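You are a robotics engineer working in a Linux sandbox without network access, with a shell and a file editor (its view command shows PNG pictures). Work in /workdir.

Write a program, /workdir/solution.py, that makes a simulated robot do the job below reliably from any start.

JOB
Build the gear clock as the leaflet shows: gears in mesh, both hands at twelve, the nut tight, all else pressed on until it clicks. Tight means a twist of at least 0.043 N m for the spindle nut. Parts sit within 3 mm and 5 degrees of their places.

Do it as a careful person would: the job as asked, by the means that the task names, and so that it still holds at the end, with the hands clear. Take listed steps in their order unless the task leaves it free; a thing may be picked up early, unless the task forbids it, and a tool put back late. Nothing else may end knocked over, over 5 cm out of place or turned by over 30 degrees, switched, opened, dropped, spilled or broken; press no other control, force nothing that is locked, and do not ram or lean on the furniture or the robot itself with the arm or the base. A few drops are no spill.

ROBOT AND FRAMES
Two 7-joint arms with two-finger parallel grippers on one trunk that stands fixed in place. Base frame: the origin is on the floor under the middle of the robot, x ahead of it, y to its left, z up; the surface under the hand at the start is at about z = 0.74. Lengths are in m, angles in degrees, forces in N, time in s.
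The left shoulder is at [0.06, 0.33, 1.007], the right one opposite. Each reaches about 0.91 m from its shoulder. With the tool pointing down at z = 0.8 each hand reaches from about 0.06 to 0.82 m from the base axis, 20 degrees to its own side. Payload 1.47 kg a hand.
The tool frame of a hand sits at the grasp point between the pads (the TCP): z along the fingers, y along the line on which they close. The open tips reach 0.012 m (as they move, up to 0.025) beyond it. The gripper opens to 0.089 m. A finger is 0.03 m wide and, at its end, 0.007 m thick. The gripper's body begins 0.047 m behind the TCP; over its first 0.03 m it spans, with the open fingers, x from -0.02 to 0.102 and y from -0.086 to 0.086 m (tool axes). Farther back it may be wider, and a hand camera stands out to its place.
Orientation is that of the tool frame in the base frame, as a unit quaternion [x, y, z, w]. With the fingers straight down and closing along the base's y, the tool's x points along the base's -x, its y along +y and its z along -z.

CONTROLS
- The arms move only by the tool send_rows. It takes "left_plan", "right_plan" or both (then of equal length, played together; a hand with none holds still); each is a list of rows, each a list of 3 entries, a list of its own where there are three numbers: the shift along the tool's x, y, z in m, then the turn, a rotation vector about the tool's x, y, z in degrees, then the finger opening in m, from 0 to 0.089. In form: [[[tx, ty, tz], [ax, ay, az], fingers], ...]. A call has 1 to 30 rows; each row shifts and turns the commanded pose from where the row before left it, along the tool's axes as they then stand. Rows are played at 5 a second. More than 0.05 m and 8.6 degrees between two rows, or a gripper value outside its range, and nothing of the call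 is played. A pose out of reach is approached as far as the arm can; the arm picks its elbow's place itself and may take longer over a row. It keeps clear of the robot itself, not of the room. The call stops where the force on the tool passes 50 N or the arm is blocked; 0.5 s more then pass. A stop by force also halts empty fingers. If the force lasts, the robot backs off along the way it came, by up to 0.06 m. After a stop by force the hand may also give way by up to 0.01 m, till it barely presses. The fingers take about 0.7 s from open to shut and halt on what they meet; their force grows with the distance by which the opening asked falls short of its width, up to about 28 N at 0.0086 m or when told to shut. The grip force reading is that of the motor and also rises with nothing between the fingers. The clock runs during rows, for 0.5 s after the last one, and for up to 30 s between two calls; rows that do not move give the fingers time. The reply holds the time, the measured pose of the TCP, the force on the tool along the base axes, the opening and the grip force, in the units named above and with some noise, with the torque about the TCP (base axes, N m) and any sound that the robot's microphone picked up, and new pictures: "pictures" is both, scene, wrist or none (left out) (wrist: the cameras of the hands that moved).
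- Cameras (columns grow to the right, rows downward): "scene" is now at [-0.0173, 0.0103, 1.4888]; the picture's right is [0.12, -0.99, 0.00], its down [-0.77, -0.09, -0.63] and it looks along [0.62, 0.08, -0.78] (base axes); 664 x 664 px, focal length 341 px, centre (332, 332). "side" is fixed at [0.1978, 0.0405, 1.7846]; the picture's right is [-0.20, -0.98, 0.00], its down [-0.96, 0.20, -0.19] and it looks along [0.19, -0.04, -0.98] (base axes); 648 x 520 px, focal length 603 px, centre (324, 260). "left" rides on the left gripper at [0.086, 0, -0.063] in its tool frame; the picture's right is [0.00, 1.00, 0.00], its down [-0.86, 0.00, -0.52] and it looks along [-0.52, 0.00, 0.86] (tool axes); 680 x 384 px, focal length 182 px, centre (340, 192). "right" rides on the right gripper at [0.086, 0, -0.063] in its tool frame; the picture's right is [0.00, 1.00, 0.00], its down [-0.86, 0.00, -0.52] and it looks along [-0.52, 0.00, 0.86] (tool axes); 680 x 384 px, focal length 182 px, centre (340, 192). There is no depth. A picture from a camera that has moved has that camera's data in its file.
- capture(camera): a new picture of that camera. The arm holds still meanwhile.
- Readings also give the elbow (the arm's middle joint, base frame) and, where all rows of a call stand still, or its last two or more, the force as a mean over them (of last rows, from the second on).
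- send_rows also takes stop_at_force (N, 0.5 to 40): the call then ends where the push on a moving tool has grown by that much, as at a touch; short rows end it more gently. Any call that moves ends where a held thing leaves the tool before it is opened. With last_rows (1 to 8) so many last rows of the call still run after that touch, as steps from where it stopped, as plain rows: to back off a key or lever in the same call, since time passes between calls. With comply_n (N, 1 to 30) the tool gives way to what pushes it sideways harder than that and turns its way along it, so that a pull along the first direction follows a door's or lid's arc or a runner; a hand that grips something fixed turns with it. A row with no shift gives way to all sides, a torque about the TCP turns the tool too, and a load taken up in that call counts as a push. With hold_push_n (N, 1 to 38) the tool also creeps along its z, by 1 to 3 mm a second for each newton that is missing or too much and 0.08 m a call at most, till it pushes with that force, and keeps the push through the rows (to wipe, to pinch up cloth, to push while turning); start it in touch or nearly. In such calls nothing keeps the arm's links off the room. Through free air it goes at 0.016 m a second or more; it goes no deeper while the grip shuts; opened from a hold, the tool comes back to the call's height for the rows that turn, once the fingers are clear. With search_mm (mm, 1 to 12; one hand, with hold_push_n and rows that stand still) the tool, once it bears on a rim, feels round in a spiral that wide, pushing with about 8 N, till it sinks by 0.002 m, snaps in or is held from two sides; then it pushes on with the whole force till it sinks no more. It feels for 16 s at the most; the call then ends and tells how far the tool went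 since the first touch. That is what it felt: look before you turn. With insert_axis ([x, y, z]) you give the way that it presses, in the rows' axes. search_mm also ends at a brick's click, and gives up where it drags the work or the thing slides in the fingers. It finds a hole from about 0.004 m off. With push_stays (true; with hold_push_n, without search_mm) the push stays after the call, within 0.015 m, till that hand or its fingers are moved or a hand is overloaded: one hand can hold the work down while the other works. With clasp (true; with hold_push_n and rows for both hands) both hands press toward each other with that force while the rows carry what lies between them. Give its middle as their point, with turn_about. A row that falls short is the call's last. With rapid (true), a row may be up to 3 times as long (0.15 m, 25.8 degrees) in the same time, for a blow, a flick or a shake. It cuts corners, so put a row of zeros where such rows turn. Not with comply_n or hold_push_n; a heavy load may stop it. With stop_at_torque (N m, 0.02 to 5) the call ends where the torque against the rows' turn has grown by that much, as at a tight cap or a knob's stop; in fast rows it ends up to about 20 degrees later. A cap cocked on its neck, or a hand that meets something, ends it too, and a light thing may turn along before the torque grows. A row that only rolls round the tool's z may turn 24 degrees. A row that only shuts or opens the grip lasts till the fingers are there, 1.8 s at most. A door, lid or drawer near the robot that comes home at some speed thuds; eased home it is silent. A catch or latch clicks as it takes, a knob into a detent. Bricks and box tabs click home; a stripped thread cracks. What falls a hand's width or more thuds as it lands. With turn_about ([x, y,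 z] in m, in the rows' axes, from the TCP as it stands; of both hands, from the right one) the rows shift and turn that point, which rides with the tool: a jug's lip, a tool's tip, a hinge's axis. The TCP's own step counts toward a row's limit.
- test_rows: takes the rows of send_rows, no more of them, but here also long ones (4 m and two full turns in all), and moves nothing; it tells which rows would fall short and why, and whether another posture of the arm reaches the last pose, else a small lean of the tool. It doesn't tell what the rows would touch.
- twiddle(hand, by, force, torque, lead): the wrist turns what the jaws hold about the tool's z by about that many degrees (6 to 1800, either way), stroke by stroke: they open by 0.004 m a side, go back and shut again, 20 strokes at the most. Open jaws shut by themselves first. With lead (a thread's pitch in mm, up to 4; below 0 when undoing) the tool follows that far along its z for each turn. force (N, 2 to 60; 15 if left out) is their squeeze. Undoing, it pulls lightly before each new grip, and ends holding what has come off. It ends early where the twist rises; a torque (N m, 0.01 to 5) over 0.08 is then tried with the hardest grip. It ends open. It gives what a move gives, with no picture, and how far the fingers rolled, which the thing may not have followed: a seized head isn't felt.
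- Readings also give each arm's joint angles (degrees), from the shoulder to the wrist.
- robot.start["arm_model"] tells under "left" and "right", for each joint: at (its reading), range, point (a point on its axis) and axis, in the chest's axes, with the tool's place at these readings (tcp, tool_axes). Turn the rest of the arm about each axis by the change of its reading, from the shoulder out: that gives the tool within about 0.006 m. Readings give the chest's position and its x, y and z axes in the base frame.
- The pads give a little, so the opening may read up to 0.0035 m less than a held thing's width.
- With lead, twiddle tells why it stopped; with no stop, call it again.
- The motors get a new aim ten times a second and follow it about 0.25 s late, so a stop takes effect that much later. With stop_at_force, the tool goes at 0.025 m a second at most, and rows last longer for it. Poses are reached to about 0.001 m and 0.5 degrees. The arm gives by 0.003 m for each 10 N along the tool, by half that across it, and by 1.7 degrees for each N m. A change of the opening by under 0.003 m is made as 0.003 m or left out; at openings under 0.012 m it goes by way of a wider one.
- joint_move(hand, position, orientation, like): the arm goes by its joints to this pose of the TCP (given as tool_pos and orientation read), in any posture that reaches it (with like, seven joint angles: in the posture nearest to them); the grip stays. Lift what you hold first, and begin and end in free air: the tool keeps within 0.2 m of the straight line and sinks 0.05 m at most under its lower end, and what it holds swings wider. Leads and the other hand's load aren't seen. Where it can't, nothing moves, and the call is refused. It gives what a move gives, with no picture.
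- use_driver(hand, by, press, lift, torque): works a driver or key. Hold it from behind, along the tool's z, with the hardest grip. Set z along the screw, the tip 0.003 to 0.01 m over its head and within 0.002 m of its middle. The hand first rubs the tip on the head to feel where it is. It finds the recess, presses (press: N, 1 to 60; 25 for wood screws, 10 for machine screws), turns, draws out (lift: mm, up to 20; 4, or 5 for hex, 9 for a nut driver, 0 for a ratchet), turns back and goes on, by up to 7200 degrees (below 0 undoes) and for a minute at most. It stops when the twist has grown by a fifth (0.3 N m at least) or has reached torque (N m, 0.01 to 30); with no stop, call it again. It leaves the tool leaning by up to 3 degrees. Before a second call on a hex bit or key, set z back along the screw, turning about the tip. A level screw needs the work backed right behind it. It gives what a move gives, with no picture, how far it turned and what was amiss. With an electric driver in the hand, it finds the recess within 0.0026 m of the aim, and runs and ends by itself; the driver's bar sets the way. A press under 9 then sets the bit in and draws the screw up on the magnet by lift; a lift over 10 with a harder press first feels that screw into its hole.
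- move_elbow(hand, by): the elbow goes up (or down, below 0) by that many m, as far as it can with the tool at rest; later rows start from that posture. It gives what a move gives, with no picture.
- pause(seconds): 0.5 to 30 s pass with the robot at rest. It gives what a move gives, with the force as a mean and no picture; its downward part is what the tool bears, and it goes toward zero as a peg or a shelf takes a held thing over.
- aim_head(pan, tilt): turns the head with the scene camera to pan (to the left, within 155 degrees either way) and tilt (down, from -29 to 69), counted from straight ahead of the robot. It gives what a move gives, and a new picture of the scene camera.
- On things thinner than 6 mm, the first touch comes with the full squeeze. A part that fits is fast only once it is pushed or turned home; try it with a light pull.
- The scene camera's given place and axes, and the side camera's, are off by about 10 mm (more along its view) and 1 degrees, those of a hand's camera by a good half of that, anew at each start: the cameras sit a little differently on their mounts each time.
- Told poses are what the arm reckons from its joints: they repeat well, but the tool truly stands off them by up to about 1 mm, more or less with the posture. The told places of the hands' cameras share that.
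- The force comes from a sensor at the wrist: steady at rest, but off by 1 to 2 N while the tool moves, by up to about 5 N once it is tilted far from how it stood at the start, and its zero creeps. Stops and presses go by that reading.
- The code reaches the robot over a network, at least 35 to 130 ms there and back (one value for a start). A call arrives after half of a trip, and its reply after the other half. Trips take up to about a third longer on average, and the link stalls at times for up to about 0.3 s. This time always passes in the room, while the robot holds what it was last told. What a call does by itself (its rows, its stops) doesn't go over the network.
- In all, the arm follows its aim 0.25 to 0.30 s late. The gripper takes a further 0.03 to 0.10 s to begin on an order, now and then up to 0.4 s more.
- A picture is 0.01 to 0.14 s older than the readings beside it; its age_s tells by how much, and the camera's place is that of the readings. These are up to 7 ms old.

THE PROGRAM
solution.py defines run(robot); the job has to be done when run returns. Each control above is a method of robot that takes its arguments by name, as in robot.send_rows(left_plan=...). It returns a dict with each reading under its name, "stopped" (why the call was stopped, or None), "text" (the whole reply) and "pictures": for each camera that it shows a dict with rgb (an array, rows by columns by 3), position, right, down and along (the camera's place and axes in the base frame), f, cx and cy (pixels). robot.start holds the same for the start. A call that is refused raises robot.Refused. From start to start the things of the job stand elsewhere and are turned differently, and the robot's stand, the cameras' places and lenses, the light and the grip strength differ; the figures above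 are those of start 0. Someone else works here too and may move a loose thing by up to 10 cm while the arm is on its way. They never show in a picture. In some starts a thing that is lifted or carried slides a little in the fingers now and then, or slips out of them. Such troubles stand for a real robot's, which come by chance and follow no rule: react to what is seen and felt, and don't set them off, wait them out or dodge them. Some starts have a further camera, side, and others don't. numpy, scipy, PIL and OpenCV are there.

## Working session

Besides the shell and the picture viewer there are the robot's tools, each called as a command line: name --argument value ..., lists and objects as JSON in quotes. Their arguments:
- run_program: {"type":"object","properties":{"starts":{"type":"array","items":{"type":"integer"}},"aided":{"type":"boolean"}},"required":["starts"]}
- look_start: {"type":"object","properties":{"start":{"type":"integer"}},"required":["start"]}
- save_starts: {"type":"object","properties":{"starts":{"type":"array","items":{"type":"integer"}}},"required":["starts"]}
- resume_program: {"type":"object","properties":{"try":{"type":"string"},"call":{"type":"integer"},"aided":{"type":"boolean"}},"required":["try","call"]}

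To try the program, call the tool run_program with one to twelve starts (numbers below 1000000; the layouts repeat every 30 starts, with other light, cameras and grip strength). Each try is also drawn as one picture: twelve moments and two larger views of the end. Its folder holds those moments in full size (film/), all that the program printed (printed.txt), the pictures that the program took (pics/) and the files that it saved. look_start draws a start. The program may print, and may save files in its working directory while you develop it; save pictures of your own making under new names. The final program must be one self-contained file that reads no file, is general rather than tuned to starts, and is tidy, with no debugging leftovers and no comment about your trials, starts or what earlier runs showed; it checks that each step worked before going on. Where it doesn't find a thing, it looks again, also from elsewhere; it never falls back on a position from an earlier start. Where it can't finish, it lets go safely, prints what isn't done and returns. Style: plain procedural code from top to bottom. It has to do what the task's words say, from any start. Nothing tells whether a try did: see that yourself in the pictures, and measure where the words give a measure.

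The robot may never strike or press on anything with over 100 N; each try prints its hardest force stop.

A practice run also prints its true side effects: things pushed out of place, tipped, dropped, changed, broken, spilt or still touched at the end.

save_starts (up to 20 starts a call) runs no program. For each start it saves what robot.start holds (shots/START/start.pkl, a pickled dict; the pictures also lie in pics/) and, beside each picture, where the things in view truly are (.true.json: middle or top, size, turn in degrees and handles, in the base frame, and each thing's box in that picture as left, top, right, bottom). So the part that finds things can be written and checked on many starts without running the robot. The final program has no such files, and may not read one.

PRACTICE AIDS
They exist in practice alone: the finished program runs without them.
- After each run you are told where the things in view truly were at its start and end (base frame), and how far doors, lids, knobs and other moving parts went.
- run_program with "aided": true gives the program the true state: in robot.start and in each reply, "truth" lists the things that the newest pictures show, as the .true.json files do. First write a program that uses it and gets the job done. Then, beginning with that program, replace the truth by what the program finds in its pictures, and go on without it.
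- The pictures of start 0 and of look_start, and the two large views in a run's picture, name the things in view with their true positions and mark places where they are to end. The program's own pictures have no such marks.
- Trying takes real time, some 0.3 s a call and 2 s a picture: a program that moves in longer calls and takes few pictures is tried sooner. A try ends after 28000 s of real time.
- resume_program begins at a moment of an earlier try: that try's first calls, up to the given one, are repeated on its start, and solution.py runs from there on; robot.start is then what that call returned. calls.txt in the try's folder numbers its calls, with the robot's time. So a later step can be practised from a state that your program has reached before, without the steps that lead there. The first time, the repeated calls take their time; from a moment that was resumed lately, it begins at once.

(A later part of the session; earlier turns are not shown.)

```bash
cd /workdir && cat src/10_head.py src/15_parts.py src/20_pictures.py src/30_plaque.py
```

```text
"""Builds the gear clock. Lengths are in mm and angles in degrees; a pose is x, y, z and the turn about the vertical."""
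from types import SimpleNamespace

import cv2
import numpy as np
from scipy.optimize import least_squares
from scipy.spatial.transform import Rotation

UP = np.array([0.0, 0.0, 1.0])
DOWN = np.diag([-1.0, 1.0, -1.0])
STILL = np.zeros(3)
TIP = 25.7  # how far the fingertips stand beyond the TCP when they hold a part
GRIP_SHIFT = 0.6  # how far to the side of the TCP the squeezing fingers hold a part
TRAVEL = 75  # height of the TCP over the plaque at which a held part clears everything
REACH = 690  # horizontal distance from its shoulder up to which a hand works well
EDGE = 10.5  # how far from the fingers' middle a part is held that is to stand out at their edge


# Geometry

def spin(degrees):
    """Rotation matrices about the vertical."""
    c, s = np.cos(np.radians(degrees)), np.sin(np.radians(degrees))
    o = np.zeros_like(c)
    return np.stack([c, -s, o, s, c, o, o, o, o + 1], -1).reshape(np.shape(c) + (3, 3))


def turned(rotvec):
    return Rotation.from_rotvec(rotvec, degrees=True).as_matrix()


def turn_of(matrix):
    return Rotation.from_matrix(matrix).as_rotvec(degrees=True)


def unit(v):
    return v / (np.linalg.norm(v, axis=-1, keepdims=True) + 1e-12)


def bearing(v):
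    return np.degrees(np.arctan2(v[1], v[0]))


def wrapped(angle, period=360):
    return (angle + period / 2) % period - period / 2


def apart(a, b):
    """The horizontal distance between points."""
    return np.linalg.norm(np.asarray(a)[..., :2] - np.asarray(b)[..., :2], axis=-1)


def with_height(point, height):
    return np.r_[point[:2], height]


def placed(points, pose):
    """Points of a thing in the base frame."""
    return points @ np.swapaxes(spin(pose[..., 3]), -1, -2) + pose[..., None, :3]


def on_plaque(plaque, spot, height=0.0):
    return plaque[:3] + spin(plaque[3]) @ [spot[0], spot[1], height]


# Outlines of the things

def wall(points, normals, profile):
    """Outline of an upright wall: per point its outward normal and a rib of (inset, height) steps."""
    profile = np.array(list(profile) + [profile[-1]] * (6 - len(profile)), float)
    out = np.c_[unit(np.array(normals, float)), np.zeros(len(points))]
    foot = np.c_[points, np.zeros(len(points))]
    ribs = foot[:, None] - out[:, None] * profile[:, :1] + UP * profile[:, 1:]
    return np.concatenate([out[:, None], ribs], 1)


def ring(radius, profile, count, centre=(0, 0)):
    out = spin(np.arange(count) * 360 / count)[:, :2, 0]
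    return wall(np.add(centre, radius * out), out, profile)


def edge(start, end, profile, count):
    """A straight wall whose outside lies to the right of the way from start to end."""
    way = np.subtract(end, start)
    points = start + way * (np.arange(count)[:, None] + 0.5) / count
    return wall(points, [[way[1], -way[0]]] * count, profile)


def mirrored(corners, profile, counts):
    """Walls along a chain of corners and along its mirror image in the x axis."""
    walls = []
    for (ax, ay), (bx, by), count in zip(corners, corners[1:], counts):
        walls += [edge((bx, by), (ax, ay), profile, count), edge((ax, -ay), (bx, -by), profile, count)]
    return np.concatenate(walls)


def circles(radii, height):
    return np.concatenate([ring(radius, [(0, height)], 16)[:, 1] for radius in radii])


def dome(height, depth, radius):
    angles = np.radians([0, 20, 40, 60, 80])
    return [(0, 0)] + list(zip(radius * (1 - np.cos(angles)), height - depth + depth * np.sin(angles)))


def gear_outline(teeth):
    pitch = 1.5 * teeth
    tooth = mirrored([(pitch - 3, 1.9), (pitch - 0.5, 1.9), (pitch + 2.5, 0.65)], [(0, 0), (0, 3.5)], [1, 2])
    tip = edge((pitch + 2.5, -0.6), (pitch + 2.5, 0.6), [(0, 0), (0, 3.5)], 1)
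    rim = [np.concatenate([tooth, tip]) @ spin(360 * k / teeth).T for k in range(teeth)]
    return np.concatenate(rim + [ring(7.7, [(0, 12.7)], 24), ring(3.1, [(0, 12.7)], 16)])


FLAT = [(0, 0)]
WARM = np.array([1, -0.5, -0.5])
DIAL = (-58, 4)
AXLES = [(42, 38), (80.6, 23.95), (77.3, -14), (42.95, -26.55)]
PLAQUE = np.concatenate(
    [ring(59.35, [(0, 0), (0, 2.3)], 120, DIAL)] + [ring(8, [(0, 0), (0, 1.1)], 24, axle) for axle in AXLES]
    + [edge((-108, 80.45), (108, 80.45), FLAT, 70), edge((108, -80.45), (-108, -80.45), FLAT, 70),
       edge((120.55, 68), (120.55, -68), FLAT, 44), edge((-120.55, -68), (-120.55, 68), FLAT, 44)])
BARE_SPOTS = [(54, -58), (55, 64), (-103, -64), (-103, 68)]


def make_part(fit, outline, least, tone, period, width, height, radius, tips, ledge=0.0):
    """least: likeness that it must reach in a picture; period: turn after which it looks the same;
    width: finger gap on it; tips: fingertips over its foot in a grip; ledge: height of what lies under them."""
    return SimpleNamespace(fit=fit, outline=outline, least=least, tone=np.array(tone), period=period, width=width,
                           height=height, radius=radius, tips=tips, ledge=ledge, fallen=[], lean=0, petals=False)


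def fallen_as(part, outline, period, height, lean):
    """A part in another posture; lean is the tilt that tips it onto its next face."""
    return SimpleNamespace(**{**vars(part), **dict(outline=outline, period=period, height=height, lean=lean, tips=2)})


def lying(part, side):
    """Outline of a round piece of a part that lies with its foot toward +x. side: its heights and radii."""
    side = np.array([(part.height / 2 - height, radius) for height, radius in reversed(side)])
    corners = np.r_[[(side[0, 0], 0)], side, [(side[-1, 0], 0)]]
    counts = np.ceil(apart(corners[1:], corners[:-1]) * 6 / part.radius).astype(int)
    outline = mirrored(corners, [(inset * part.radius, 0) for inset in (0.4, 0.1, 0, 0, 0.1, 0.4)], counts)
    bulge = np.sqrt(np.clip(np.interp(outline[:, 1:, 0], *side.T) ** 2 - outline[:, 1:, 1] ** 2, 0, None))
    outline[:, 1:, 2] = part.radius + bulge * np.repeat([-1, 1], 3)
    return outline


def may_fall(part, *pieces):
    """Adds how a round part looks when it stands on its head and when it lies."""
    top = part.height
    on_head = np.concatenate([ring(pieces[0][0][1], [(0, top / 2), (0, top)], 40), ring(2.6, [(0, top)], 20)])
    part.fallen = [fallen_as(part, on_head, 0, top, 72),
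                   fallen_as(part, np.concatenate([lying(part, side) for side in pieces]), 180, 2 * part.radius, 62)]
    return part


def gear(teeth, tone):
    return make_part("mesh", gear_outline(teeth), 0.24, tone, 360 / teeth, 15.7, 12.7, 1.5 * teeth + 2.5, 6, 3.7)


def knob(fit, radius, profile, width, tone):
    part = make_part(fit, ring(radius, profile, 48), 0.33, tone, 0, width, profile[-1][1], radius, 2.5)
    return may_fall(part, [(height, radius - inset) for inset, height in profile])


def clock_hand(radius, bore, corners, counts):
    hub = np.concatenate([ring(radius, [(0, 0), (0, 8.8)], 40), ring(bore, [(0, 8.8)], 16)])
    blade = mirrored(corners, [(0, 0), (0, 1.2)], counts)
    part = make_part("click", np.concatenate([hub, blade]), 0.32, (-0.05, 0.2, -1.8), 360, 2 * radius, 9, radius, 2.8)
    part.blade = blade
    return part


def rose(tone):
    body = ring(13.1, [(0, 0), (0, 8.5), (-1.2, 11), (-1.2, 13)], 60)
    outline = np.concatenate([body, ring(1.2, [(0, 18.3)], 8), ring(5, [(0, 19.5)], 12)])
    part = make_part("click", outline, 0.2, tone, 0, 29, 21, 14.5, 6.5)
    part.petals = True
    return may_fall(part, [(0, 13.1), (8.3, 13.1)], [(11.5, 14), (15, 11), (19, 6)])


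# Tones are logarithms of red to green, blue to green and green, relative to the dial's colour.
PARTS = {
    "brass gear": gear(16, (0.15, -0.45, -0.35)),
    "silver gear": gear(11, (-0.06, 0.16, -0.25)),
    "copper gear": gear(14, (0.46, -0.25, -0.88)),
    "black gear": gear(10, (-0.05, 0.17, -1.2)),
    "cap": knob("click", 6.4, dome(12.1, 4.3, 6.4), 12.9, (0.66, 0.16, -1.15)),
    "pearl": knob("click", 6.05, dome(13.3, 4.4, 6.05), 11.7, (0.03, 0.08, -0.3)),
    "hour hand": clock_hand(8.45, 4.3, [(9, 1.25), (16, 1.25), (20, 5), (29, 0)], [4, 4, 7]),
    "minute hand": clock_hand(6.95, 3.25, [(8, 1.25), (26, 1.25), (30, 3), (39, 0)], [10, 3, 6]),
    "nut": knob("screw", 6.9, dome(14.4, 6.9, 6.9), 13.7, (0.2, -0.45, -0.55)),
    "cream rose": rose((0.06, -0.02, -0.58)),
    "pink rose": rose((0.39, 0.15, -0.95)),
    "brown rose": rose((0.38, -0.14, -1.45)),
    "teal rose": rose((-0.47, 0.11, -0.88)),
}
TRAY_DEPTH, TABLE_DEPTH, DIAL_HEIGHT = 12.7, 18.7, 2.3


def make_step(name, spot, pin, home):
    """spot: place on the plaque; pin: height of the pin there; home: height of the part's foot when it is home."""
    return SimpleNamespace(name=name, part=PARTS[name], spot=np.array(spot), pin=pin, home=home,
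                           mate=None, yaw=None, done=False)


def leaflet_steps():
    steps = [make_step(name + " gear", axle, 20.3, 1.2)
             for name, axle in zip(("brass", "silver", "copper", "black"), AXLES)]
    for before, step in zip(steps, steps[1:]):
        step.mate = before
    steps += [make_step("cap", axle, 20.3, 14.7) for axle in AXLES]
    steps += [make_step("pearl", DIAL + 47 * spin(angle)[:2, 0], 7.8, 2.3) for angle in (90, 0, -90, 180)]
    steps += [make_step(name, DIAL, 30, home) for name, home in (("hour hand", 4), ("minute hand", 13.3), ("nut", 23))]
    roses = ("cream", (-1, 64)), ("pink", (102, 56.3)), ("brown", (102, -55.8)), ("teal", (6, -61))
    return steps + [make_step(name + " rose", spot, 5.5, 0) for name, spot in roses]


# Pictures

def make_view(picture, mount=np.zeros(6)):
    u, _, v = np.linalg.svd(np.array([picture["right"], picture["down"], picture["along"]]).T)
    rgb = cv2.GaussianBlur(picture["rgb"].astype(np.float32), (0, 0), 0.5)
    view = dict(told_eye=1000 * np.array(picture["position"]), told_axes=u @ v, f=picture["f"],
                centre=np.array([picture["cx"], picture["cy"]]) - 0.5, rgb=rgb, edges=edge_field(rgb),
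                shown=np.pad(np.ones(np.subtract(rgb.shape[:2], 8), np.float32), 4))
    return mounted(view, mount)


def mounted(view, mount):
    """The view with its camera shifted and turned on its mount."""
    axes = view["told_axes"]
    return dict(view, eye=view["told_eye"] + axes @ mount[:3], axes=axes @ turned(mount[3:]))


def project(view, points):
    local = (points - view["eye"]) @ view["axes"]
    return local[..., :2] / np.maximum(local[..., 2:], 1e-3) * view["f"] + view["centre"]


def in_picture(view, pixels):
    return sample(view["shown"], pixels) > 0.5


def brightened(view):
    """The view with its shadows lifted."""
    rgb = 24 * np.sqrt(view["rgb"] + 4)
    return dict(view, rgb=rgb, edges=edge_field(rgb))


def tip_length(gap):
    """How far the fingertips stand beyond the TCP at an opening."""
    return np.interp(gap, [0, 10, 30, 40, 60, 89], [24.3, TIP, TIP, 24.2, 20.9, 11.7])


def hide_fingers(view, tool, axes, gap):
    """Marks what the fingers cover as not shown."""
    tip = tip_length(gap) + 1
    for side in (-1, 1):
        for thickness, end in ((9, tip), (16, tip - 14)):
            corners = np.array([[x, side * (gap / 2 + y), z]
                                for x in (-16, 16) for y in (-0.3, thickness) for z in (end, -45)])
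            hull = cv2.convexHull(np.round(8 * project(view, tool + corners @ axes.T)).astype(np.int32))
            cv2.fillConvexPoly(view["shown"], hull, 0, shift=3)
    return view


def sample(image, pixels):
    """Bilinear samples of an image at any array of pixel positions."""
    flat = np.clip(pixels, -9, 9999).astype(np.float32).reshape(-1, 2)
    padded = np.zeros((-(-len(flat) // 1024) * 1024, 2), np.float32)
    padded[:len(flat)] = flat
    values = cv2.remap(image, padded.reshape(-1, 1024, 2), None, cv2.INTER_LINEAR, borderMode=cv2.BORDER_REPLICATE)
    return values.reshape((-1,) + image.shape[2:])[:len(flat)].reshape(pixels.shape[:-1] + image.shape[2:])


def level_grid(centre, half, step):
    """A square of points at the height of its centre."""
    shifts = step * np.arange(-(half // step), half // step + 1)
    return centre[:3] + np.stack(np.meshgrid(shifts, shifts, [0], indexing="ij"), -1)[:, :, 0]


def drawn(view, outline, poses):
    """Of each rib the point that the camera sees against the background, its pixel and the normal there."""
    out, ribs = outline[:, 0], outline[:, 1:]
    eye = (view["eye"] - poses[..., :3])[..., None, :] @ spin(poses[..., 3])
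    sight = eye - ribs[:, 0]
    outward = (ribs * out[:, None]).sum(-1) * sight[..., 2:] - ribs[..., 2] * (out * sight).sum(-1, keepdims=True)
    points = ribs[np.arange(len(ribs)), outward.argmax(-1)]
    pixels = project(view, placed(points, poses))
    along = unit(project(view, placed(points + 0.1 * np.cross(UP, out), poses)) - pixels)
    return points, pixels, along[..., ::-1] * [-1, 1]


def find_edges(view, pixels, normals, reach, tint=None):
    """Offsets along the normals to the nearest clear edge, and which of them are clear."""
    steps = np.arange(-reach - 1, reach + 1.01, 0.25)
    colours = sample(view["rgb"], pixels[:, None] + steps[:, None] * normals[:, None])
    change = colours[:, :-4] - colours[:, 4:]
    strength = np.linalg.norm(change, axis=-1) if tint is None else change @ tint
    steps = steps[2:-2]
    best = (strength * np.exp(-0.5 * (steps / reach) ** 2))[:, 2:-2].argmax(1) + 2
    peak = strength[np.arange(len(best)), best]
    weight = np.clip(strength - 0.6 * peak[:, None], 0, None) * (abs(steps - steps[best, None]) < 1.3)
    offsets = (weight * steps).sum(1) / (weight.sum(1) + 1e-9)
    return offsets, (peak > 8) & in_picture(view, pixels)


def fit_outline(scene, outline, start, spread, reaches, tint=None, prior=None, swell=0.001):
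    """Fits parameters so that an outline lies on the edges in the pictures.

    scene(parameters) lists (view, pose) pairs; spread is the width of the prior for each parameter, and swell that
    for the pixels by which blur makes the thing look larger or smaller.
    Returns the parameters and, per pair, which outline points lie on an edge.
    """
    values, spread = np.r_[start, 0.0], np.r_[spread, swell]
    prior = values if prior is None else np.r_[prior, 0.0]
    for reach in reaches:
        matches = []
        for view, pose in scene(values[:-1]):
            points, pixels, normals = drawn(view, outline, pose)
            offsets, clear = find_edges(view, pixels, normals, reach, tint)
            matches.append((points, pixels + offsets[:, None] * normals, normals, clear))

        def misses(trial):
            return np.concatenate([((project(view, placed(points, pose)) - found) * normals).sum(1) + trial[-1]
                                   for (view, pose), (points, found, normals, _) in zip(scene(trial[:-1]), matches)])

        clear = np.concatenate([match[3] for match in matches])
        scale = max(0.35, reach / 4)
        miss = misses(values)
        slope = np.stack([(misses(values + step) - miss) / 1e-3 for step in 1e-3 * np.eye(len(values))], 1)
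        slope[~clear] = 0
        change = np.zeros(len(values))
        for _ in range(4):
            weight = 0.3 / (scale ** 2 + (miss + slope @ change) ** 2)
            change = -np.linalg.solve(slope.T @ (slope * weight[:, None]) + np.diag(spread ** -2),
                                      slope.T @ (weight * miss) + (values - prior) / spread ** 2)
        values = values + change
    return values[:-1], (clear & (abs(misses(values)) < 0.6)).reshape(len(matches), -1)


def edge_field(rgb):
    """Per pixel, the edge's direction as a doubled angle, with a length that nears 1 for strong edges."""
    gx, gy = cv2.Scharr(rgb, -1, 1, 0) / 23, cv2.Scharr(rgb, -1, 0, 1) / 23
    field = np.stack([(gx * gx - gy * gy).sum(-1), 2 * (gx * gy).sum(-1)], -1)
    strength = np.sqrt(np.linalg.norm(field, axis=-1, keepdims=True))
    return (unit(field) * strength / (strength + 12)).astype(np.float32)


def edge_scores(view, outline, poses, blur=0.3):
    """For each pose, how well the outline lies on edges of its own direction."""
    field = cv2.GaussianBlur(view["edges"], (0, 0), blur)
    _, pixels, normals = drawn(view, outline, poses)
    x, y = normals[..., 0], normals[..., 1]
    found = sample(field, pixels)
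    shown = in_picture(view, pixels)
    agreement = (found[..., 0] * (x * x - y * y) + found[..., 1] * 2 * x * y) * shown
    return agreement.sum(-1) / np.maximum(shown.sum(-1), 0.6 * len(outline))


def around(pose, reach, step, turns=(0,)):
    shifts = np.arange(-reach, reach + 1e-6, step)
    return pose + np.array([[x, y, 0, turn] for turn in turns for x in shifts for y in shifts])


# Seeing the plaque

def spot_plaque(view, centre, half):
    """The rough pose of a teal board with a pale dial near a point, or None."""
    grid = level_grid(centre, half + 160, 4)
    pixels = project(view, grid)
    colours = sample(view["rgb"], pixels)
    seen = in_picture(view, pixels)
    teal = np.log((colours[..., 1:].min(-1) + 15) / (colours[..., 0] + 15))
    warm, cold = np.percentile(teal[seen], [10, 99])
    teal = (np.clip((teal - 0.35 * warm - 0.65 * cold) / (0.15 * (cold - warm)), -1, 1) * seen).astype(np.float32)
    best, pose = 0.9, None
    for yaw in range(0, 360, 4):
        local = level_grid(STILL, 160, 4) @ spin(yaw)
        beyond = (abs(local[..., :2]) - [125, 85]).max(-1)
        dial = apart(local, DIAL) < 59
        board, fringe = (beyond < 0) & ~dial, (beyond > 0) & (beyond < 16)
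        pattern = board / board.sum() - dial / dial.sum() / 2 - fringe / fringe.sum() / 2
        scores = cv2.matchTemplate(teal, pattern.astype(np.float32), cv2.TM_CCORR)
        if scores.max() > best:
            row, column = np.unravel_index(scores.argmax(), scores.shape)
            best, pose = scores.max(), np.r_[grid[row + 40, column + 40], yaw]
    log("spot", best, pose)  #dev
    return pose


def fit_plaque(view, guess, spread, reaches, least):
    """The plaque's pose from its dial, washers and border, or None if too few of their points fit."""
    pose, fitting = fit_outline(lambda trial: [(view, trial)], PLAQUE, guess, spread, reaches, WARM)
    normals = PLAQUE[fitting[0], 0, :2]
    log("  plaque", pose, fitting[0, :120].sum(), fitting[0, 120:216].sum(), fitting[0, 216:].sum(), np.linalg.eigvalsh(normals.T @ normals)[0])  #dev
    return pose if len(normals) >= least and np.linalg.eigvalsh(normals.T @ normals)[0] > least / 4 else None


def see_plaque(view, near, height_spread):
    """Finds the plaque afresh in a picture of a hand's camera."""
    pose = spot_plaque(view, near, 120)
    if pose is None:
        return None
    return fit_plaque(view, pose, [8, 8, height_spread, 4], [10, 8, 6, 4, 3, 2, 1.5, 1.5], 100)


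def fit_mount(sightings, height):
    """The plaque's pose and the camera's error on its mount, from (view, pose as seen) pairs."""
    corners = np.array([[x, y, 0] for x in (-90, 0, 90) for y in (-60, 0, 60)])
    prior = np.r_[sightings[0][1][:2], height, sightings[0][1][3], np.zeros(6)]
    spread = np.array([30, 30, 0.01, 5, 6, 6, 6, 0.7, 0.7, 0.7])

    def scene(trial):
        return [(mounted(view, trial[4:]), trial[:4]) for view, _ in sightings]

    def misses(trial):
        gaps = [(placed(corners, pose) - view["eye"]) @ view["axes"] - (placed(corners, seen) - old["eye"]) @ old["axes"]
                for (view, pose), (old, seen) in zip(scene(trial), sightings)]
        return np.r_[np.ravel(gaps), (trial - prior) / spread]

    rough = least_squares(misses, prior, loss="soft_l1").x
    values, fitting = fit_outline(scene, PLAQUE, rough, spread, [4, 3, 2, 1.5, 1.5, 1.2], WARM, prior)
    log("mount", rough, values, fitting.sum(1))  #dev
    return values[:4], values[4:], fitting.sum(1).min() > 100
```

```bash
cd /workdir && cat src/40_find.py src/50_motion.py src/60_ready.py
```

```text
# Seeing the parts

def tone_of(colours):
    logs = np.log(colours + 5)
    return np.stack([logs[..., 0] - logs[..., 1], logs[..., 2] - logs[..., 1], logs[..., 1]], -1)


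def tone_at(view, points):
    return tone_of(np.median(sample(view["rgb"], project(view, points)), 0))


def tone_gap(a, b):
    return np.linalg.norm((a - b) * [1, 1, 0.22], axis=-1)


def busy(view, points):
    """How strong the edges are at points, from 0 to 1."""
    return np.linalg.norm(sample(view["edges"], project(view, points)), axis=-1)


def at_level(view, point, level):
    """Where the line of sight through a point meets a height."""
    return point + (point - view["eye"]) * ((level - point[..., 2]) / (point[..., 2] - view["eye"][2]))[..., None]


def fit_part(view, part, guess, reach, swing):
    """A part's pose within a reach and a swing of a guess, and how well its outline fits there."""
    swing = min(swing, part.period / 2)
    poses = around(guess, reach, 1.25, np.linspace(-swing, swing, 1 + 2 * int(np.ceil(swing / 4))))
    pose = poses[edge_scores(view, part.outline, poses, 0.7).argmax()]
    pose, _ = fit_outline(lambda trial: [(view, trial)], part.outline, pose, [2, 2, 0.01, 5], [1.5, 1.2, 1.2])
    return pose, edge_scores(view, part.outline, pose)


def peaks_of(scores, least, count):
    """The indices of the highest local peaks in a map."""
    rows, columns = np.nonzero((scores == cv2.dilate(scores, np.ones((7, 7)))) & (scores > least))
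    order = np.argsort(-scores[rows, columns])[:count]
    return rows[order], columns[order]


def lumps(view, part, centre, half):
    """Points at the height of a centre where something of about a part's size and colour stands out."""
    grid = level_grid(centre, half + 36, 2)
    pixels = project(view, grid)
    colours = sample(view["rgb"], pixels)
    tones = tone_of(colours)
    contrast = np.linalg.norm(tones - tone_of(cv2.medianBlur(colours.astype(np.uint8), 41) + 0.0), axis=-1)
    alike = np.exp(-(tone_gap(tones - view["white"], part.tone) / 0.3) ** 2)
    stuff = alike * np.clip(np.maximum(contrast / 0.3, 2 * busy(view, grid) - 0.6), 0, 1) * in_picture(view, pixels)
    span = apart(level_grid(STILL, 36, 2), STILL)
    core, halo = span < part.radius, (span > part.radius + 3) & (span < part.radius + 9)
    pattern = core / core.sum() - halo / halo.sum()
    scores = cv2.matchTemplate(stuff.astype(np.float32), pattern.astype(np.float32), cv2.TM_CCORR)
    return grid[18:-18, 18:-18][peaks_of(scores, max(0.1, 0.3 * scores.max()), 10)]


def rounds(view, plaque, part, centre, half):
    """Points at the height of a centre where a round outline of a part's size shows, even on ground of its colour."""
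    grid = level_grid(centre, half, 2)
    pixels = project(view, grid)
    gap = tone_gap(tone_of(sample(cv2.blur(view["rgb"], (5, 5)), pixels)) - view["white"], part.tone)
    scores = edge_scores(view, part.outline[::2], standing_at(view, plaque, part, grid), 1.2) - 0.6 * gap
    return grid[peaks_of((scores * in_picture(view, pixels)).astype(np.float32), 0.05, 6)]


def standing_at(view, plaque, part, points):
    """The poses of a part whose middle is seen at points: on the dial, on the plaque or else in a tray."""
    local = (at_level(view, points, plaque[2] + 5) - plaque[:3]) @ spin(plaque[3])
    on_board = (abs(local[..., :2]) < [123, 83]).all(-1)
    ground = plaque[2] + np.where(on_board, DIAL_HEIGHT * (apart(local, DIAL) < 59), -TRAY_DEPTH)
    return np.concatenate([at_level(view, points, ground + part.height / 2)[..., :2],
                           np.stack([ground, 0 * ground], -1)], -1)


def petal_score(view, part, pose):
    """How well a picture agrees with a fallen rose, whose foot is plain and whose petals are full of edges."""
    if not part.period:
        return 0.2 - busy(view, placed(circles([9], part.height), pose)).mean()
    foot, petals = (np.array([(x, y, 25) for y in range(-7, 8)]) for x in (6.5, -3))
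    return busy(view, placed(petals, pose)).mean() - busy(view, placed(foot, pose)).mean() - 0.3


def sighting(view, part, guess, reach):
    """A part's best pose near a guess, with a score for how well shape, colour and a clear surround agree with it."""
    pose, score = fit_part(view, part, guess, reach, 180)
    tone = tone_at(view, placed(circles(part.width * np.array([0.15, 0.25, 0.35]), 0.7 * part.height), pose))
    surround, _, _ = drawn(view, ring(part.radius + 4, [(0, 0), (0, 0.8 * part.height)], 48), pose)
    crowded = np.mean(busy(view, placed(surround, pose)) > 0.5)
    if "CANDS" in globals(): CANDS.append((part, pose, score, tone - view["white"], crowded))  #dev
    score -= 0.6 * tone_gap(tone - view["white"], part.tone) + 0.8 * max(0, crowded - 0.25)
    if part.lean:
        score += 0.06 + part.petals * 0.5 * petal_score(view, part, pose)
    return SimpleNamespace(view=view, part=part, pose=pose, score=score)


def outdone(sight):
    """Tells if a part of another kind fits better where one was sighted."""
    part = sight.part
    return any(sighting(sight.view, other, sight.pose, 1.25).score > sight.score for other in PARTS.values()
               if 0 < tone_gap(other.tone, part.tone) < 0.45 and other.radius > 0.7 * part.radius)


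def spot_parts(view, plaque, part, centre, half, fitted, wary):
    """Sightings of the loose parts of a kind near a centre; when wary, also of what might be a fallen one.

    fitted: middles and radii of the parts on the plaque.
    """
    centre = with_height(centre, plaque[2] - TRAY_DEPTH + part.height / 2)
    points = list(lumps(view, part, centre, half))
    if wary and part.fallen:
        points += list(rounds(view, plaque, part, centre, half))
    sights = []
    for point in points:
        if any(apart(at_level(view, middle, point[2]), point) < radius + 3 for middle, radius in fitted):
            continue
        guess = standing_at(view, plaque, part, point)
        sight = max((sighting(view, posture, guess + [0, 0, 0, yaw], 5) for posture, yaw in postures(part, wary)),
                    key=lambda seen: seen.score)
        if sight.score > (0.05 if wary else part.least) and not outdone(sight):
            sights.append(sight)
            log("   spotted", sight.pose, sight.score, sight.part.lean)  #dev
        elif sight.score > 0.6 * part.least: log("   rejected", sight.pose, sight.score)  #dev
    return sorted(sights, key=lambda seen: -seen.score)


def postures(part, wary):
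    """The ways that a part may rest, each with the yaw around which to try it."""
    fallen = [(posture, yaw) for posture in part.fallen for yaw in ((0, 180) if posture.period else (0,))]
    return [(part, 0)] + fallen * wary


def identify(view, plaque, part, point):
    """How a part rests at a point, from a close picture from above. None if it isn't there."""
    guess = standing_at(view, plaque, part, point + part.height / 2 * UP)
    sights = [sighting(view, posture, guess + [0, 0, rise, yaw], 7.5)
              for posture, yaw in postures(part, True) for rise in (-6, 0, 5)]
    sight = max(sights, key=lambda seen: seen.score)
    log("   identify", sight.pose, sight.score, sight.part.lean, np.array([s.score for s in sights]).reshape(-1, 3).max(1))  #dev
    if sight.score < 0.75 * part.least or outdone(sight):
        return None
    sight.pose[2] = guess[2]
    return sight


def free_spot(view, pose, part, allowed):
    """The roomiest allowed point of the surface that a part stands on, or None."""
    grid = level_grid(pose, 200, 2)
    bare = ((busy(view, grid) < 0.4) & in_picture(view, project(view, grid))).astype(np.uint8)
    bare = cv2.erode(bare, np.ones((3, 3)), borderValue=0)
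    _, labels = cv2.connectedComponents(bare, connectivity=4)
    beside = labels[(apart(grid, pose) < part.radius + 16) & (labels > 0)]
    if not len(beside):
        return None
    room = 2 * cv2.distanceTransform(bare, cv2.DIST_L2, 5) * (labels == np.bincount(beside).argmax()) * allowed(grid)
    return grid[np.unravel_index(room.argmax(), room.shape)] if room.max() > part.radius + 6 else None


# Moving an arm

def make_arm(robot, name, side):
    arm = SimpleNamespace(robot=robot, name=name, side=side, shoulder=np.array([60, 330 * side]), mount=np.zeros(6),
                          white=None, held=None, source=None, lost_at=None, clicked=False)
    read(arm, robot.start)
    arm.aim, arm.aim_axes, arm.opening = arm.at, arm.axes, min(arm.gap, 89)
    return arm


def read(arm, reply):
    """Takes the arm's readings from a reply."""
    arm.at = 1000 * np.array(reply[arm.name + "_tool_pos"])
    arm.axes = Rotation.from_quat(reply[arm.name + "_orientation"]).as_matrix()
    arm.gap = 1000 * reply[arm.name + "_finger_gap"]
    arm.force = np.array(reply[arm.name + "_force"])
    arm.twist = reply[arm.name + "_moment"][2]
    arm.joints = reply[arm.name + "_joint angles"]
    arm.elbow = 1000 * np.array(reply[arm.name + "_elbow"])
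    arm.stopped = reply.get("stopped")
    arm.clicked |= "snap" in str(reply.get("heard"))
    if "left the tool" in str(arm.stopped):
        arm.lost_at = arm.at
    if reply.get("heard") or (arm.stopped and "as much as was asked" not in arm.stopped): log("   !!", reply.get("heard"), arm.stopped)  #dev


def play(arm, rows, **options):
    plan = [[(shift / 1000).tolist(), turn.tolist(), arm.opening / 1000] for shift, turn in rows]
    read(arm, arm.robot.send_rows(**{arm.name + "_plan": plan}, **options))


def facing(yaw):
    """Tool axes with the fingers straight down; at yaw 0 the camera is on the robot's side."""
    return spin(yaw) @ DOWN


def yaw_of(axes):
    return bearing(-axes[:, 0])


def glide(arm, goal, axes=None, step=40, turn_step=8, rest=1, **options):
    """Moves the tool on a straight line and keeps track of the commanded pose. Tells if it ran to the end."""
    start, start_axes = arm.aim, arm.aim_axes
    way = np.asarray(goal, float) - start
    turn = STILL if axes is None else turn_of(start_axes.T @ axes)
    count = max(1, int(np.ceil(max(np.linalg.norm(way) / step, np.linalg.norm(turn) / turn_step))))
    rows = [((start_axes @ turned(turn * i / count)).T @ way / count, turn / count) for i in range(count)]
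    rows += [(STILL, STILL)] * rest
    share = 1
    for first in range(0, len(rows), 30):
        play(arm, rows[first:first + 30], **options)
        if arm.stopped and "row's line" not in arm.stopped:
            arm.aim, arm.aim_axes = arm.at, arm.axes
            return False
        if arm.stopped:
            whole, done = np.r_[way, turn], np.r_[arm.at - start, turn_of(start_axes.T @ arm.axes)]
            share = np.clip(done @ whole / (whole @ whole + 1e-9), -1, 1)
            break
    arm.aim, arm.aim_axes = start + share * way, start_axes @ turned(share * turn)
    return not arm.stopped


def go(arm, goal, yaw=None):
    """Moves through free air, by the short way round the robot's side. Tells if the tool got there."""
    axes = arm.aim_axes if yaw is None else facing(yaw)
    if yaw is not None and abs(yaw - yaw_of(arm.aim_axes)) > 170:
        glide(arm, (arm.aim + goal) / 2, facing((yaw + yaw_of(arm.aim_axes)) / 2), rest=0)
    for _ in range(3):
        glide(arm, goal, axes, step=40 if arm.held is None else 18)
        miss = turn_of(axes.T @ arm.axes)
        if np.linalg.norm(arm.at - goal) < 3 and np.linalg.norm(miss) < 2:
            arm.aim, arm.aim_axes = arm.aim + 0.3 * (arm.at - arm.aim), arm.aim_axes @ turned(0.3 * miss)
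            return True
        log("   go short", arm.name, goal, arm.at, miss, arm.joints)  #dev
        play(arm, [(STILL, STILL)] * 3)
        arm.aim, arm.aim_axes = arm.at, arm.axes
    return False


def centre_on(arm, goal):
    """Nudges the tool until it is read to stand over a point."""
    for _ in range(4):
        if apart(goal, arm.at) < 0.35:
            break
        glide(arm, arm.aim + 0.8 * np.r_[(goal - arm.at)[:2], 0])


def set_fingers(arm, opening):
    arm.opening = opening
    play(arm, [(STILL, STILL)] * 2)


def lower(arm, level, force, step=1):
    """Goes straight down to a height, or until the push has grown by a force. Tells if it met something."""
    return not glide(arm, with_height(arm.aim, level), step=step, rest=0, stop_at_force=force)


def tips_level(arm):
    return arm.at[2] - tip_length(arm.gap)


def look(arm):
    view = make_view(arm.robot.capture(camera=arm.name)["pictures"][arm.name], arm.mount)
    log("  at", arm.at.tolist() + [yaw_of(arm.axes), arm.gap], "lean", elbow_lean(arm))  #dev
    return hide_fingers(dict(view, white=arm.white), arm.at, arm.axes, arm.gap)


def within_reach(arm, point, reach):
    """The point, drawn toward the shoulder if it lies farther from it than the reach."""
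    way = point[:2] - arm.shoulder
    return np.r_[arm.shoulder + unit(way) * min(np.linalg.norm(way), reach), point[2]]


def yaw_choices(arm, point):
    """The yaws that the wrist allows over a point with the camera not beyond it."""
    return arm.side * np.arange(arm.side * bearing(point[:2] - arm.shoulder) + 20, 121)


def easy_yaw(arm, point):
    """A yaw that keeps the camera on the robot's side and the wrist away from its limit."""
    return arm.side * max(0, arm.side * bearing(point[:2] - arm.shoulder) + 40)


def elbow_lean(arm):
    """How far the elbow stands to the side of the line from the shoulder to the tool."""
    return (spin(-bearing(arm.at[:2] - arm.shoulder)) @ (arm.elbow - with_height(arm.shoulder, 0)))[1]


def raise_elbow(arm):
    before = arm.at, elbow_lean(arm), arm.joints  #dev
    read(arm, arm.robot.move_elbow(hand=arm.name, by=0.15))
    arm.aim, arm.aim_axes = arm.at, arm.axes
    log("  elbow", arm.name, "moved", arm.at - before[0], "lean", before[1], elbow_lean(arm), before[2], arm.joints)  #dev


def unwind(arm, place):
    """Draws the arm back to a place, in a posture with the elbow up and room to turn the wrist."""
    yaw = easy_yaw(arm, place)
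    if arm.joints[6] < 0:
        go(arm, arm.aim, yaw)
        raise_elbow(arm)
        go(arm, place, yaw)
    else:
        go(arm, place, -40 * arm.side)
    log("before", arm.at, arm.joints)  #dev
    read(arm, arm.robot.joint_move(hand=arm.name, position=(place / 1000).tolist(),
                                   orientation=Rotation.from_matrix(facing(yaw)).as_quat().tolist(),
                                   like=[bearing(place[:2] - arm.shoulder) * -arm.side, -40, 0, 148, 0, 70, -135]))
    arm.aim, arm.aim_axes = arm.at, arm.axes
    log("unwound", arm.at, arm.joints)  #dev


# Getting ready

def rise(job, arm):
    if arm.aim[2] < job.plaque[2] + TRAVEL - 3:
        go(arm, with_height(arm.aim, job.plaque[2] + TRAVEL))


def travel(job, arm, point, yaw, height=TRAVEL):
    """Goes over a point by a way that clears everything. Tells if the tool got there."""
    rise(job, arm)
    if arm.held is None and abs(elbow_lean(arm)) > 90:
        raise_elbow(arm)
    return go(arm, with_height(point, job.plaque[2] + height), yaw)


def park_place(job, arm):
    return np.array([330, job.plaque[1] + 380 * arm.side, job.plaque[2] + 220])


def park(job, arm):
    place = park_place(job, arm)
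    travel(job, arm, place, easy_yaw(arm, place), 220)


def use(job, arm):
    """Gives an arm the room to work."""
    if job.arm is not None and job.arm is not arm:
        park(job, job.arm)
    job.arm = arm
    return arm


def stretch(arm, *points):
    return max(apart(arm.shoulder, point) for point in points)


def handiest(job, *points):
    return min(job.arms, key=lambda arm: stretch(arm, *points))


def spot_with_head(job, picture):
    pose = spot_plaque(make_view(picture), with_height(np.array([500, 0]), job.plaque[2]), 300)
    if pose is not None:
        job.plaque = pose
    return pose is not None


def search_with_head(job):
    """Looks for the plaque with the head's camera in several directions."""
    if job.arm is not None:
        park(job, job.arm)
    return any(spot_with_head(job, job.robot.aim_head(pan=pan, tilt=52)["pictures"]["scene"]) for pan in (0, 25, -25))


def track_plaque(job, view):
    """Updates the plaque's pose if a picture shows it about where it was."""
    pose = fit_plaque(view, job.plaque, [3, 3, 1, 1], [6, 4, 3, 2, 1.5, 1.5], 72)
    if pose is None or apart(pose, job.plaque) > 3 or abs(pose[3] - job.plaque[3]) > 1:
        return False
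    job.plaque = pose
    return True


def refind_plaque(job, arm):
    """Looks for a plaque that is no longer where it was."""
    log("REFIND plaque")  #dev
    for turn in (0, 40, 70):
        place = within_reach(arm, job.plaque, 640)
        travel(job, arm, place, easy_yaw(arm, place) + turn * arm.side, 150)
        pose = see_plaque(look(arm), job.plaque[:3], 1)
        if pose is not None:
            job.plaque = pose
            return True
        if turn:
            search_with_head(job)
    return False


def calibrate(job, arm):
    """Learns how the hand's camera sits on its mount, from pictures of the plaque and a touch on it."""
    arm.opening, arm.mount, sightings = 89, np.zeros(6), []
    for x, y, height, yaw in ((0, 0, 150, 20), (-30, 60, 150, 70), (0, -50, 150, 120),
                              (-20, 50, 75, 120), (10, -40, 75, 70), (30, 40, 75, 20)):
        travel(job, arm, within_reach(arm, job.plaque[:3] + [x, y * arm.side, 0], 650), yaw * arm.side, height)
        view = look(arm)
        pose = see_plaque(view, job.plaque[:3], 8)
        if pose is not None:
            sightings.append((view, pose))
            job.plaque = np.r_[pose[:2], job.plaque[2], pose[3]]
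    if len(sightings) < 5:
        return False
    plaque, _, agreed = fit_mount(sightings, job.plaque[2])
    if not agreed:
        return False
    spot = min((on_plaque(plaque, spot) for spot in BARE_SPOTS), key=lambda point: stretch(arm, point))
    arm.opening = 0
    travel(job, arm, spot, easy_yaw(arm, spot))
    lower(arm, plaque[2] + TIP + 10, 3, 3)
    touched = lower(arm, plaque[2] + TIP - 10, 3)
    level = tips_level(arm)
    log("touch", touched, arm.at, level)  #dev
    rise(job, arm)
    if not touched:
        return False
    job.plaque, arm.mount, agreed = fit_mount(sightings, level)
    arm.white = tone_at(sightings[0][0], on_plaque(job.plaque, DIAL) + circles([22, 28], DIAL_HEIGHT))
    log("RESULT", arm.name, job.plaque.tolist() + arm.mount.tolist() + arm.white.tolist())  #dev
    return agreed and track_plaque(job, look(arm))


def get_ready(job):
    seen = spot_with_head(job, job.robot.start["pictures"]["scene"])
    for arm in job.arms:
        unwind(arm, park_place(job, arm))
    if not seen and not search_with_head(job):
        return False
    for arm in reversed(job.arms):
        for _ in range(4):
            if calibrate(job, use(job, arm)):
                break
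            search_with_head(job)
        else:
            return False
    return True
```

```bash
cd /workdir && cat src/65_search.py src/70_fetch.py
```

```text
# Searching for a part

VIEWPOINTS = [(0, 270), (0, -270), (0, 60), (0, -60), (-90, 170), (-90, -170), (70, 220), (70, -220),
              (-70, 380), (-70, -380), (70, 390), (70, -390), (-120, 0)]


def seat_of(job, step, height=0.0):
    return on_plaque(job.plaque, step.spot, height)


def can_fit(job, arm, seat):
    return stretch(arm, seat) < REACH or arm is handiest(job, seat)


def arm_for(job, point, seat):
    """The arm that reaches both a part and its seat, else the one that is nearer to the part."""
    arms = [arm for arm in job.arms if can_fit(job, arm, seat) and stretch(arm, point) < REACH]
    return min(arms, key=lambda arm: (max(stretch(arm, point, seat), REACH - 40), arm is not job.arm),
               default=handiest(job, point))


def loose_parts(job, view, part, centre, half, wary=False):
    fitted = [(seat_of(job, step, step.home + step.part.height / 2), step.part.width / 2 if wary else step.part.radius)
              for step in job.steps if step.done]
    return spot_parts(view, job.plaque, part, centre, half, fitted, wary)


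def look_closely(job, step, sight):
    """Looks at a part with the fingers over it, following it if it has moved. Returns the sighting, or None."""
    for _ in range(3):
        arm = use(job, arm_for(job, sight.pose, seat_of(job, step)))
        arm.opening = step.part.width + 12
        place = within_reach(arm, sight.pose, REACH + 15)
        travel(job, arm, place, easy_yaw(arm, place))
        sight = min(loose_parts(job, look(arm), step.part, place, 110), key=lambda seen: apart(seen.pose, place),
                    default=None)
        if sight is None or apart(sight.pose, place) < 20:
            return sight
    return None


def look_down(job, arm, point, ahead):
    """A close picture with the fingers so far beyond a point, as the reach and the leaflet allow."""
    yaws = yaw_choices(arm, point)
    wanted = point[:3] + ahead * spin(yaws)[..., 0]
    places = np.array([within_reach(arm, place, REACH) for place in wanted])
    places[:, 0] = np.minimum(places[:, 0], job.plaque[0] + 100)
    best = np.argmin(apart(places, wanted) + 0.2 * abs(yaws - easy_yaw(arm, point)))
    arm.opening = 89
    travel(job, arm, places[best], yaws[best])
    glide(arm, with_height(arm.aim, job.plaque[2] + 54), step=11, rest=2)
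    return look(arm)


def examine(job, step, sights, checked):
    """Looks from straight above at what might be the part, until it is found upright or fallen."""
    for sight in sights:
        if any(apart(sight.pose, point) < 6 for point in checked):
            continue
        checked.append(sight.pose)
        arm = use(job, arm_for(job, sight.pose, seat_of(job, step)))
        sight = identify(look_down(job, arm, sight.pose, 80), job.plaque, step.part, sight.pose[:3])
        if sight is not None:
            return sight
    return None


def search(job, step, wary):
    """Searches from one viewpoint after another. When wary, it begins where the part was last felt."""
    seat, checked = seat_of(job, step), []
    if wary and job.lead is not None:
        for ahead in (45, -20):
            view = look_down(job, use(job, arm_for(job, job.lead, seat)), job.lead, ahead)
            track_plaque(job, view)
            sights = loose_parts(job, view, step.part, job.lead, 110, wary)
            sights.sort(key=lambda seen: apart(seen.pose, job.lead) - 200 * seen.score)
            sight = examine(job, step, sights[:3], checked)
            if sight is not None:
                return sight
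    for viewpoint in list(job.viewpoints):
        place = job.plaque[:3] + [*viewpoint, 0]
        arm = use(job, handiest(job, place))
        arm.opening = 89
        log("  survey", viewpoint, arm.name, "WARY" * wary)  #dev
        travel(job, arm, within_reach(arm, place, 660), easy_yaw(arm, place), 140)
        sights = loose_parts(job, look(arm), step.part, arm.at, 150, wary)[:4]
        if wary:
            sight = examine(job, step, sights, checked)
        else:
            sights.sort(key=lambda seen: max(REACH, stretch(handiest(job, seen.pose, seat), seen.pose, seat)))
            sight = next(filter(None, (look_closely(job, step, seen) for seen in sights)), None)
        if sight is not None:
            job.viewpoints.sort(key=lambda other: other != viewpoint)
            return sight
    return None


def find_part(job, step):
    """Searches in both ways; warily first if a part of this kind may have fallen."""
    wary = step.name in job.upset
    return search(job, step, wary) or search(job, step, not wary)


# Handling a part

FINGERS = np.array([[x, side * y, 0] for x in (-15, -8, 0, 8, 15) for y in (0, 4, 8) for side in (-1, 1)], float)
FINGER_SIDES = np.array([[0, side, 0] for side in (-1, 1) * 15])


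def finger_prints(point, yaws, opening, shift=0.0):
    """Points under the open fingers, for each of the yaws, with a point so far from their middle."""
    prints = FINGERS + FINGER_SIDES * opening / 2 - [shift, 0, 0]
    return placed(prints, np.c_[np.tile(point[:3], (len(yaws), 1)), yaws])


def turn_missing(job, step, yaw):
    """How far a part at this yaw has to turn: a hand to twelve, a gear into mesh with the gear before it."""
    if step.part.period == 360:
        return wrapped(job.plaque[3] + 90 - yaw)
    mate = step.mate
    if mate is None:
        return 0 * yaw
    way = bearing(step.spot - mate.spot)
    meshed = way + 180 + ((way - mate.yaw) / mate.part.period + 0.5) * step.part.period
    return wrapped(job.plaque[3] + meshed - yaw, step.part.period)


def tips_over(sight, yaw, shift):
    """Tells if a fallen part that is gripped in this way comes nearer to upright when the hand leans over."""
    return (shift == EDGE) & ((abs(wrapped(yaw - sight.pose[3])) < 20) | (sight.part.period == 0))


def choose_grip(job, arm, step, sight, shunned):
    """A yaw, and a shift toward the fingers' edge, at which they have room and can do what the part needs next."""
    part, pose, grips = sight.part, sight.pose, []
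    yaws = yaw_choices(arm, pose)
    posts = np.array([np.r_[seat_of(job, other)[:2], other.part.width / 2 if other.done else 3] for other in job.steps])
    for shift in (0, EDGE, -EDGE) if part.lean else (0,):
        prints = finger_prints(pose + [0, 0, 3, 0], yaws, part.width + 12, shift)
        room = (apart(prints[:, :, None], posts) - posts[:, 2]).min((1, 2))
        cost = busy(sight.view, prints).mean(1) + 0.1 * np.clip(3 - room, 0, 8) + 0.002 * abs(yaws - easy_yaw(arm, pose))
        for yaw in shunned:
            cost += np.exp(-((yaws - yaw) / 25) ** 2)
        if part.lean:
            cost += 0.02 * abs(wrapped(yaws - pose[3], 90)) * bool(part.period)
            cost += 0.05 * bool(shift) - 0.4 * tips_over(sight, yaws, shift)
        elif part.period == 360:
            later = yaws + turn_missing(job, step, pose[3])
            cost += 0.02 * abs(later[:, None] - yaw_choices(arm, seat_of(job, step))[4:-4]).min(1)
        grips.append((cost.min(), yaws[cost.argmin()], shift))
    return min(grips)[1:]


def in_hand(arm, hold):
    """The poses that a part has for given holds, which are poses relative to the hand."""
    yaw = yaw_of(arm.axes)
    return np.concatenate([arm.at + hold[..., :3] @ spin(yaw).T, yaw + hold[..., 3:]], -1)


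def fit_hold(view, arm, part):
    """How the held part sits between the fingers in a picture."""
    view = brightened(view)
    swing = min(20, part.period / 2)
    changes = np.array([[x, 0, 0, turn] for x in np.arange(-8, 8.1, 0.5) for turn in np.arange(-swing, swing + 1, 2)])
    scores = edge_scores(view, part.outline, in_hand(arm, arm.held + changes), 0.7)
    rough = arm.held + changes[np.argmax(scores - abs(changes) @ [0.02, 0, 0, 0.002])]
    hold, _ = fit_outline(lambda trial: [(view, in_hand(arm, trial))], part.outline, rough, [1.5, 0.3, 0.01, 4],
                          [3, 2.5, 2, 1.5], swell=0.7)
    log("  held", hold, "change", hold - arm.held, "score", edge_scores(view, part.outline, in_hand(arm, hold)))  #dev
    return hold


def tool_for(arm, point, yaw):
    """Where the TCP is when the held part's foot is at a point."""
    return point[:3] - spin(yaw) @ arm.held[:3]


def holds(arm, part):
    return abs(arm.gap - part.width) < (0.45 * part.width if part.lean else 3)


def release(job, arm):
    set_fingers(arm, arm.gap + 7)
    arm.held = None
    rise(job, arm)


def grasp(job, arm, sight, yaw, shift, leeway):
    """Feels for the ground beside a part, grips the part and lifts it, even if the fingers end on something that is
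    higher by up to a leeway. Returns how much higher that was, or None if the part isn't held."""
    part, pose, aside = sight.part, sight.pose, -shift * spin(yaw)[:, 0]
    arm.opening = part.width + 12
    if not travel(job, arm, pose[:3] + aside, yaw):
        return None
    touched = (lower(arm, pose[2] + 25 + TIP, 4, 4)
               or lower(arm, job.plaque[2] - TABLE_DEPTH + part.ledge + TIP - 5, 3, 1.5))
    felt = tips_level(arm)
    higher = felt - part.ledge - pose[2]
    log("  felt", higher, "yaw", yaw, "shift", shift)  #dev
    if not touched or higher > leeway:
        rise(job, arm)
        return None
    ground = pose[2] + higher * (higher < 3)
    middle = at_level(sight.view, pose[:3] + part.height / 2 * UP, ground + part.height / 2)
    arm.source, arm.lost_at = with_height(middle, ground), None
    go(arm, with_height(middle + aside, max(ground + part.tips, felt + 1) + TIP))
    set_fingers(arm, 0)
    yaw = yaw_of(arm.axes)
    along, _, below = spin(-yaw) @ (arm.source - arm.at)
    arm.held = np.array([along, GRIP_SHIFT, below, pose[3] - yaw])
    log("  grip", arm.gap, arm.held, arm.source)  #dev
    if not holds(arm, part):
        release(job, arm)
        return None
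    rise(job, arm)
    return higher


def put_down(job, arm, spot, yaw):
    """Sets the held part down at a free spot, with the hand as near to a yaw as it gets."""
    log("PUT DOWN", spot, yaw)  #dev
    yaws = yaw_choices(arm, spot)
    yaw = yaws[abs(wrapped(yaws - yaw)).argmin()]
    goal = tool_for(arm, spot, yaw)
    travel(job, arm, goal, yaw)
    if not lower(arm, goal[2] + 10, 4, 3):
        lower(arm, goal[2] - 10, 3)
    release(job, arm)


def lean_yaw(job, arm):
    """The yaw at which the hand leans over sideways to its forearm, away from the leaflet."""
    way = on_plaque(job.plaque, DIAL)[:2] - arm.shoulder
    return arm.side * np.clip(arm.side * bearing(way) + 125, 75, 110)


def rest_spot(job, arm):
    """A free point of the dial on an arm's side."""
    spots = [on_plaque(job.plaque, DIAL + 40 * spin(angle)[:2, 0], DIAL_HEIGHT) for angle in (45, 135, 225, 315)]
    return max(spots, key=lambda spot: spot @ spin(115 * arm.side)[:, 0])


def tip_over(job, arm, part, spot):
    """Leans the hand over a spot, so that the part at the edge of its fingers comes down on its next face."""
    yaw = lean_yaw(job, arm)
    axes = facing(yaw) @ turned([0, part.lean, 0])
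    middle = DOWN @ (arm.held[:3] + part.height / 2 * UP)
    travel(job, arm, spot - axes @ middle, yaw)
    glide(arm, arm.aim, axes, turn_step=5, rest=2)
    log("TIP OVER", spot, yaw, arm.at - arm.aim, turn_of(axes.T @ arm.axes), arm.joints, arm.elbow)  #dev
    if not lower(arm, spot[2] + 45, 4, 3):
        lower(arm, spot[2] + 15, 3)
    log("   down at", arm.at - spot, arm.gap)  #dev
    release(job, arm)
    go(arm, arm.aim, yaw)


def take_to_dial(job, arm, sight, yaw, shift):
    """Leaves a fallen or badly gripped part on the dial: tipped toward upright, or else turned so that it can be."""
    spot = rest_spot(job, arm)
    if tips_over(sight, yaw, shift):
        tip_over(job, arm, sight.part, spot)
    elif sight.part.lean:
        put_down(job, arm, spot, yaw_choices(arm, spot).mean() - arm.held[3])
    else:
        put_down(job, arm, spot, yaw)
    return spot


def hand_over(job, arm, step, sight):
    """Leaves the held part where the other arm reaches it."""
    spot = free_spot(sight.view, arm.source, step.part,
                     lambda grid: np.max([apart(grid, one.shoulder) for one in job.arms], 0) < REACH - 15)
    spot = rest_spot(job, arm) if spot is None else spot
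    put_down(job, arm, spot, yaw_of(arm.axes))
    return spot
```

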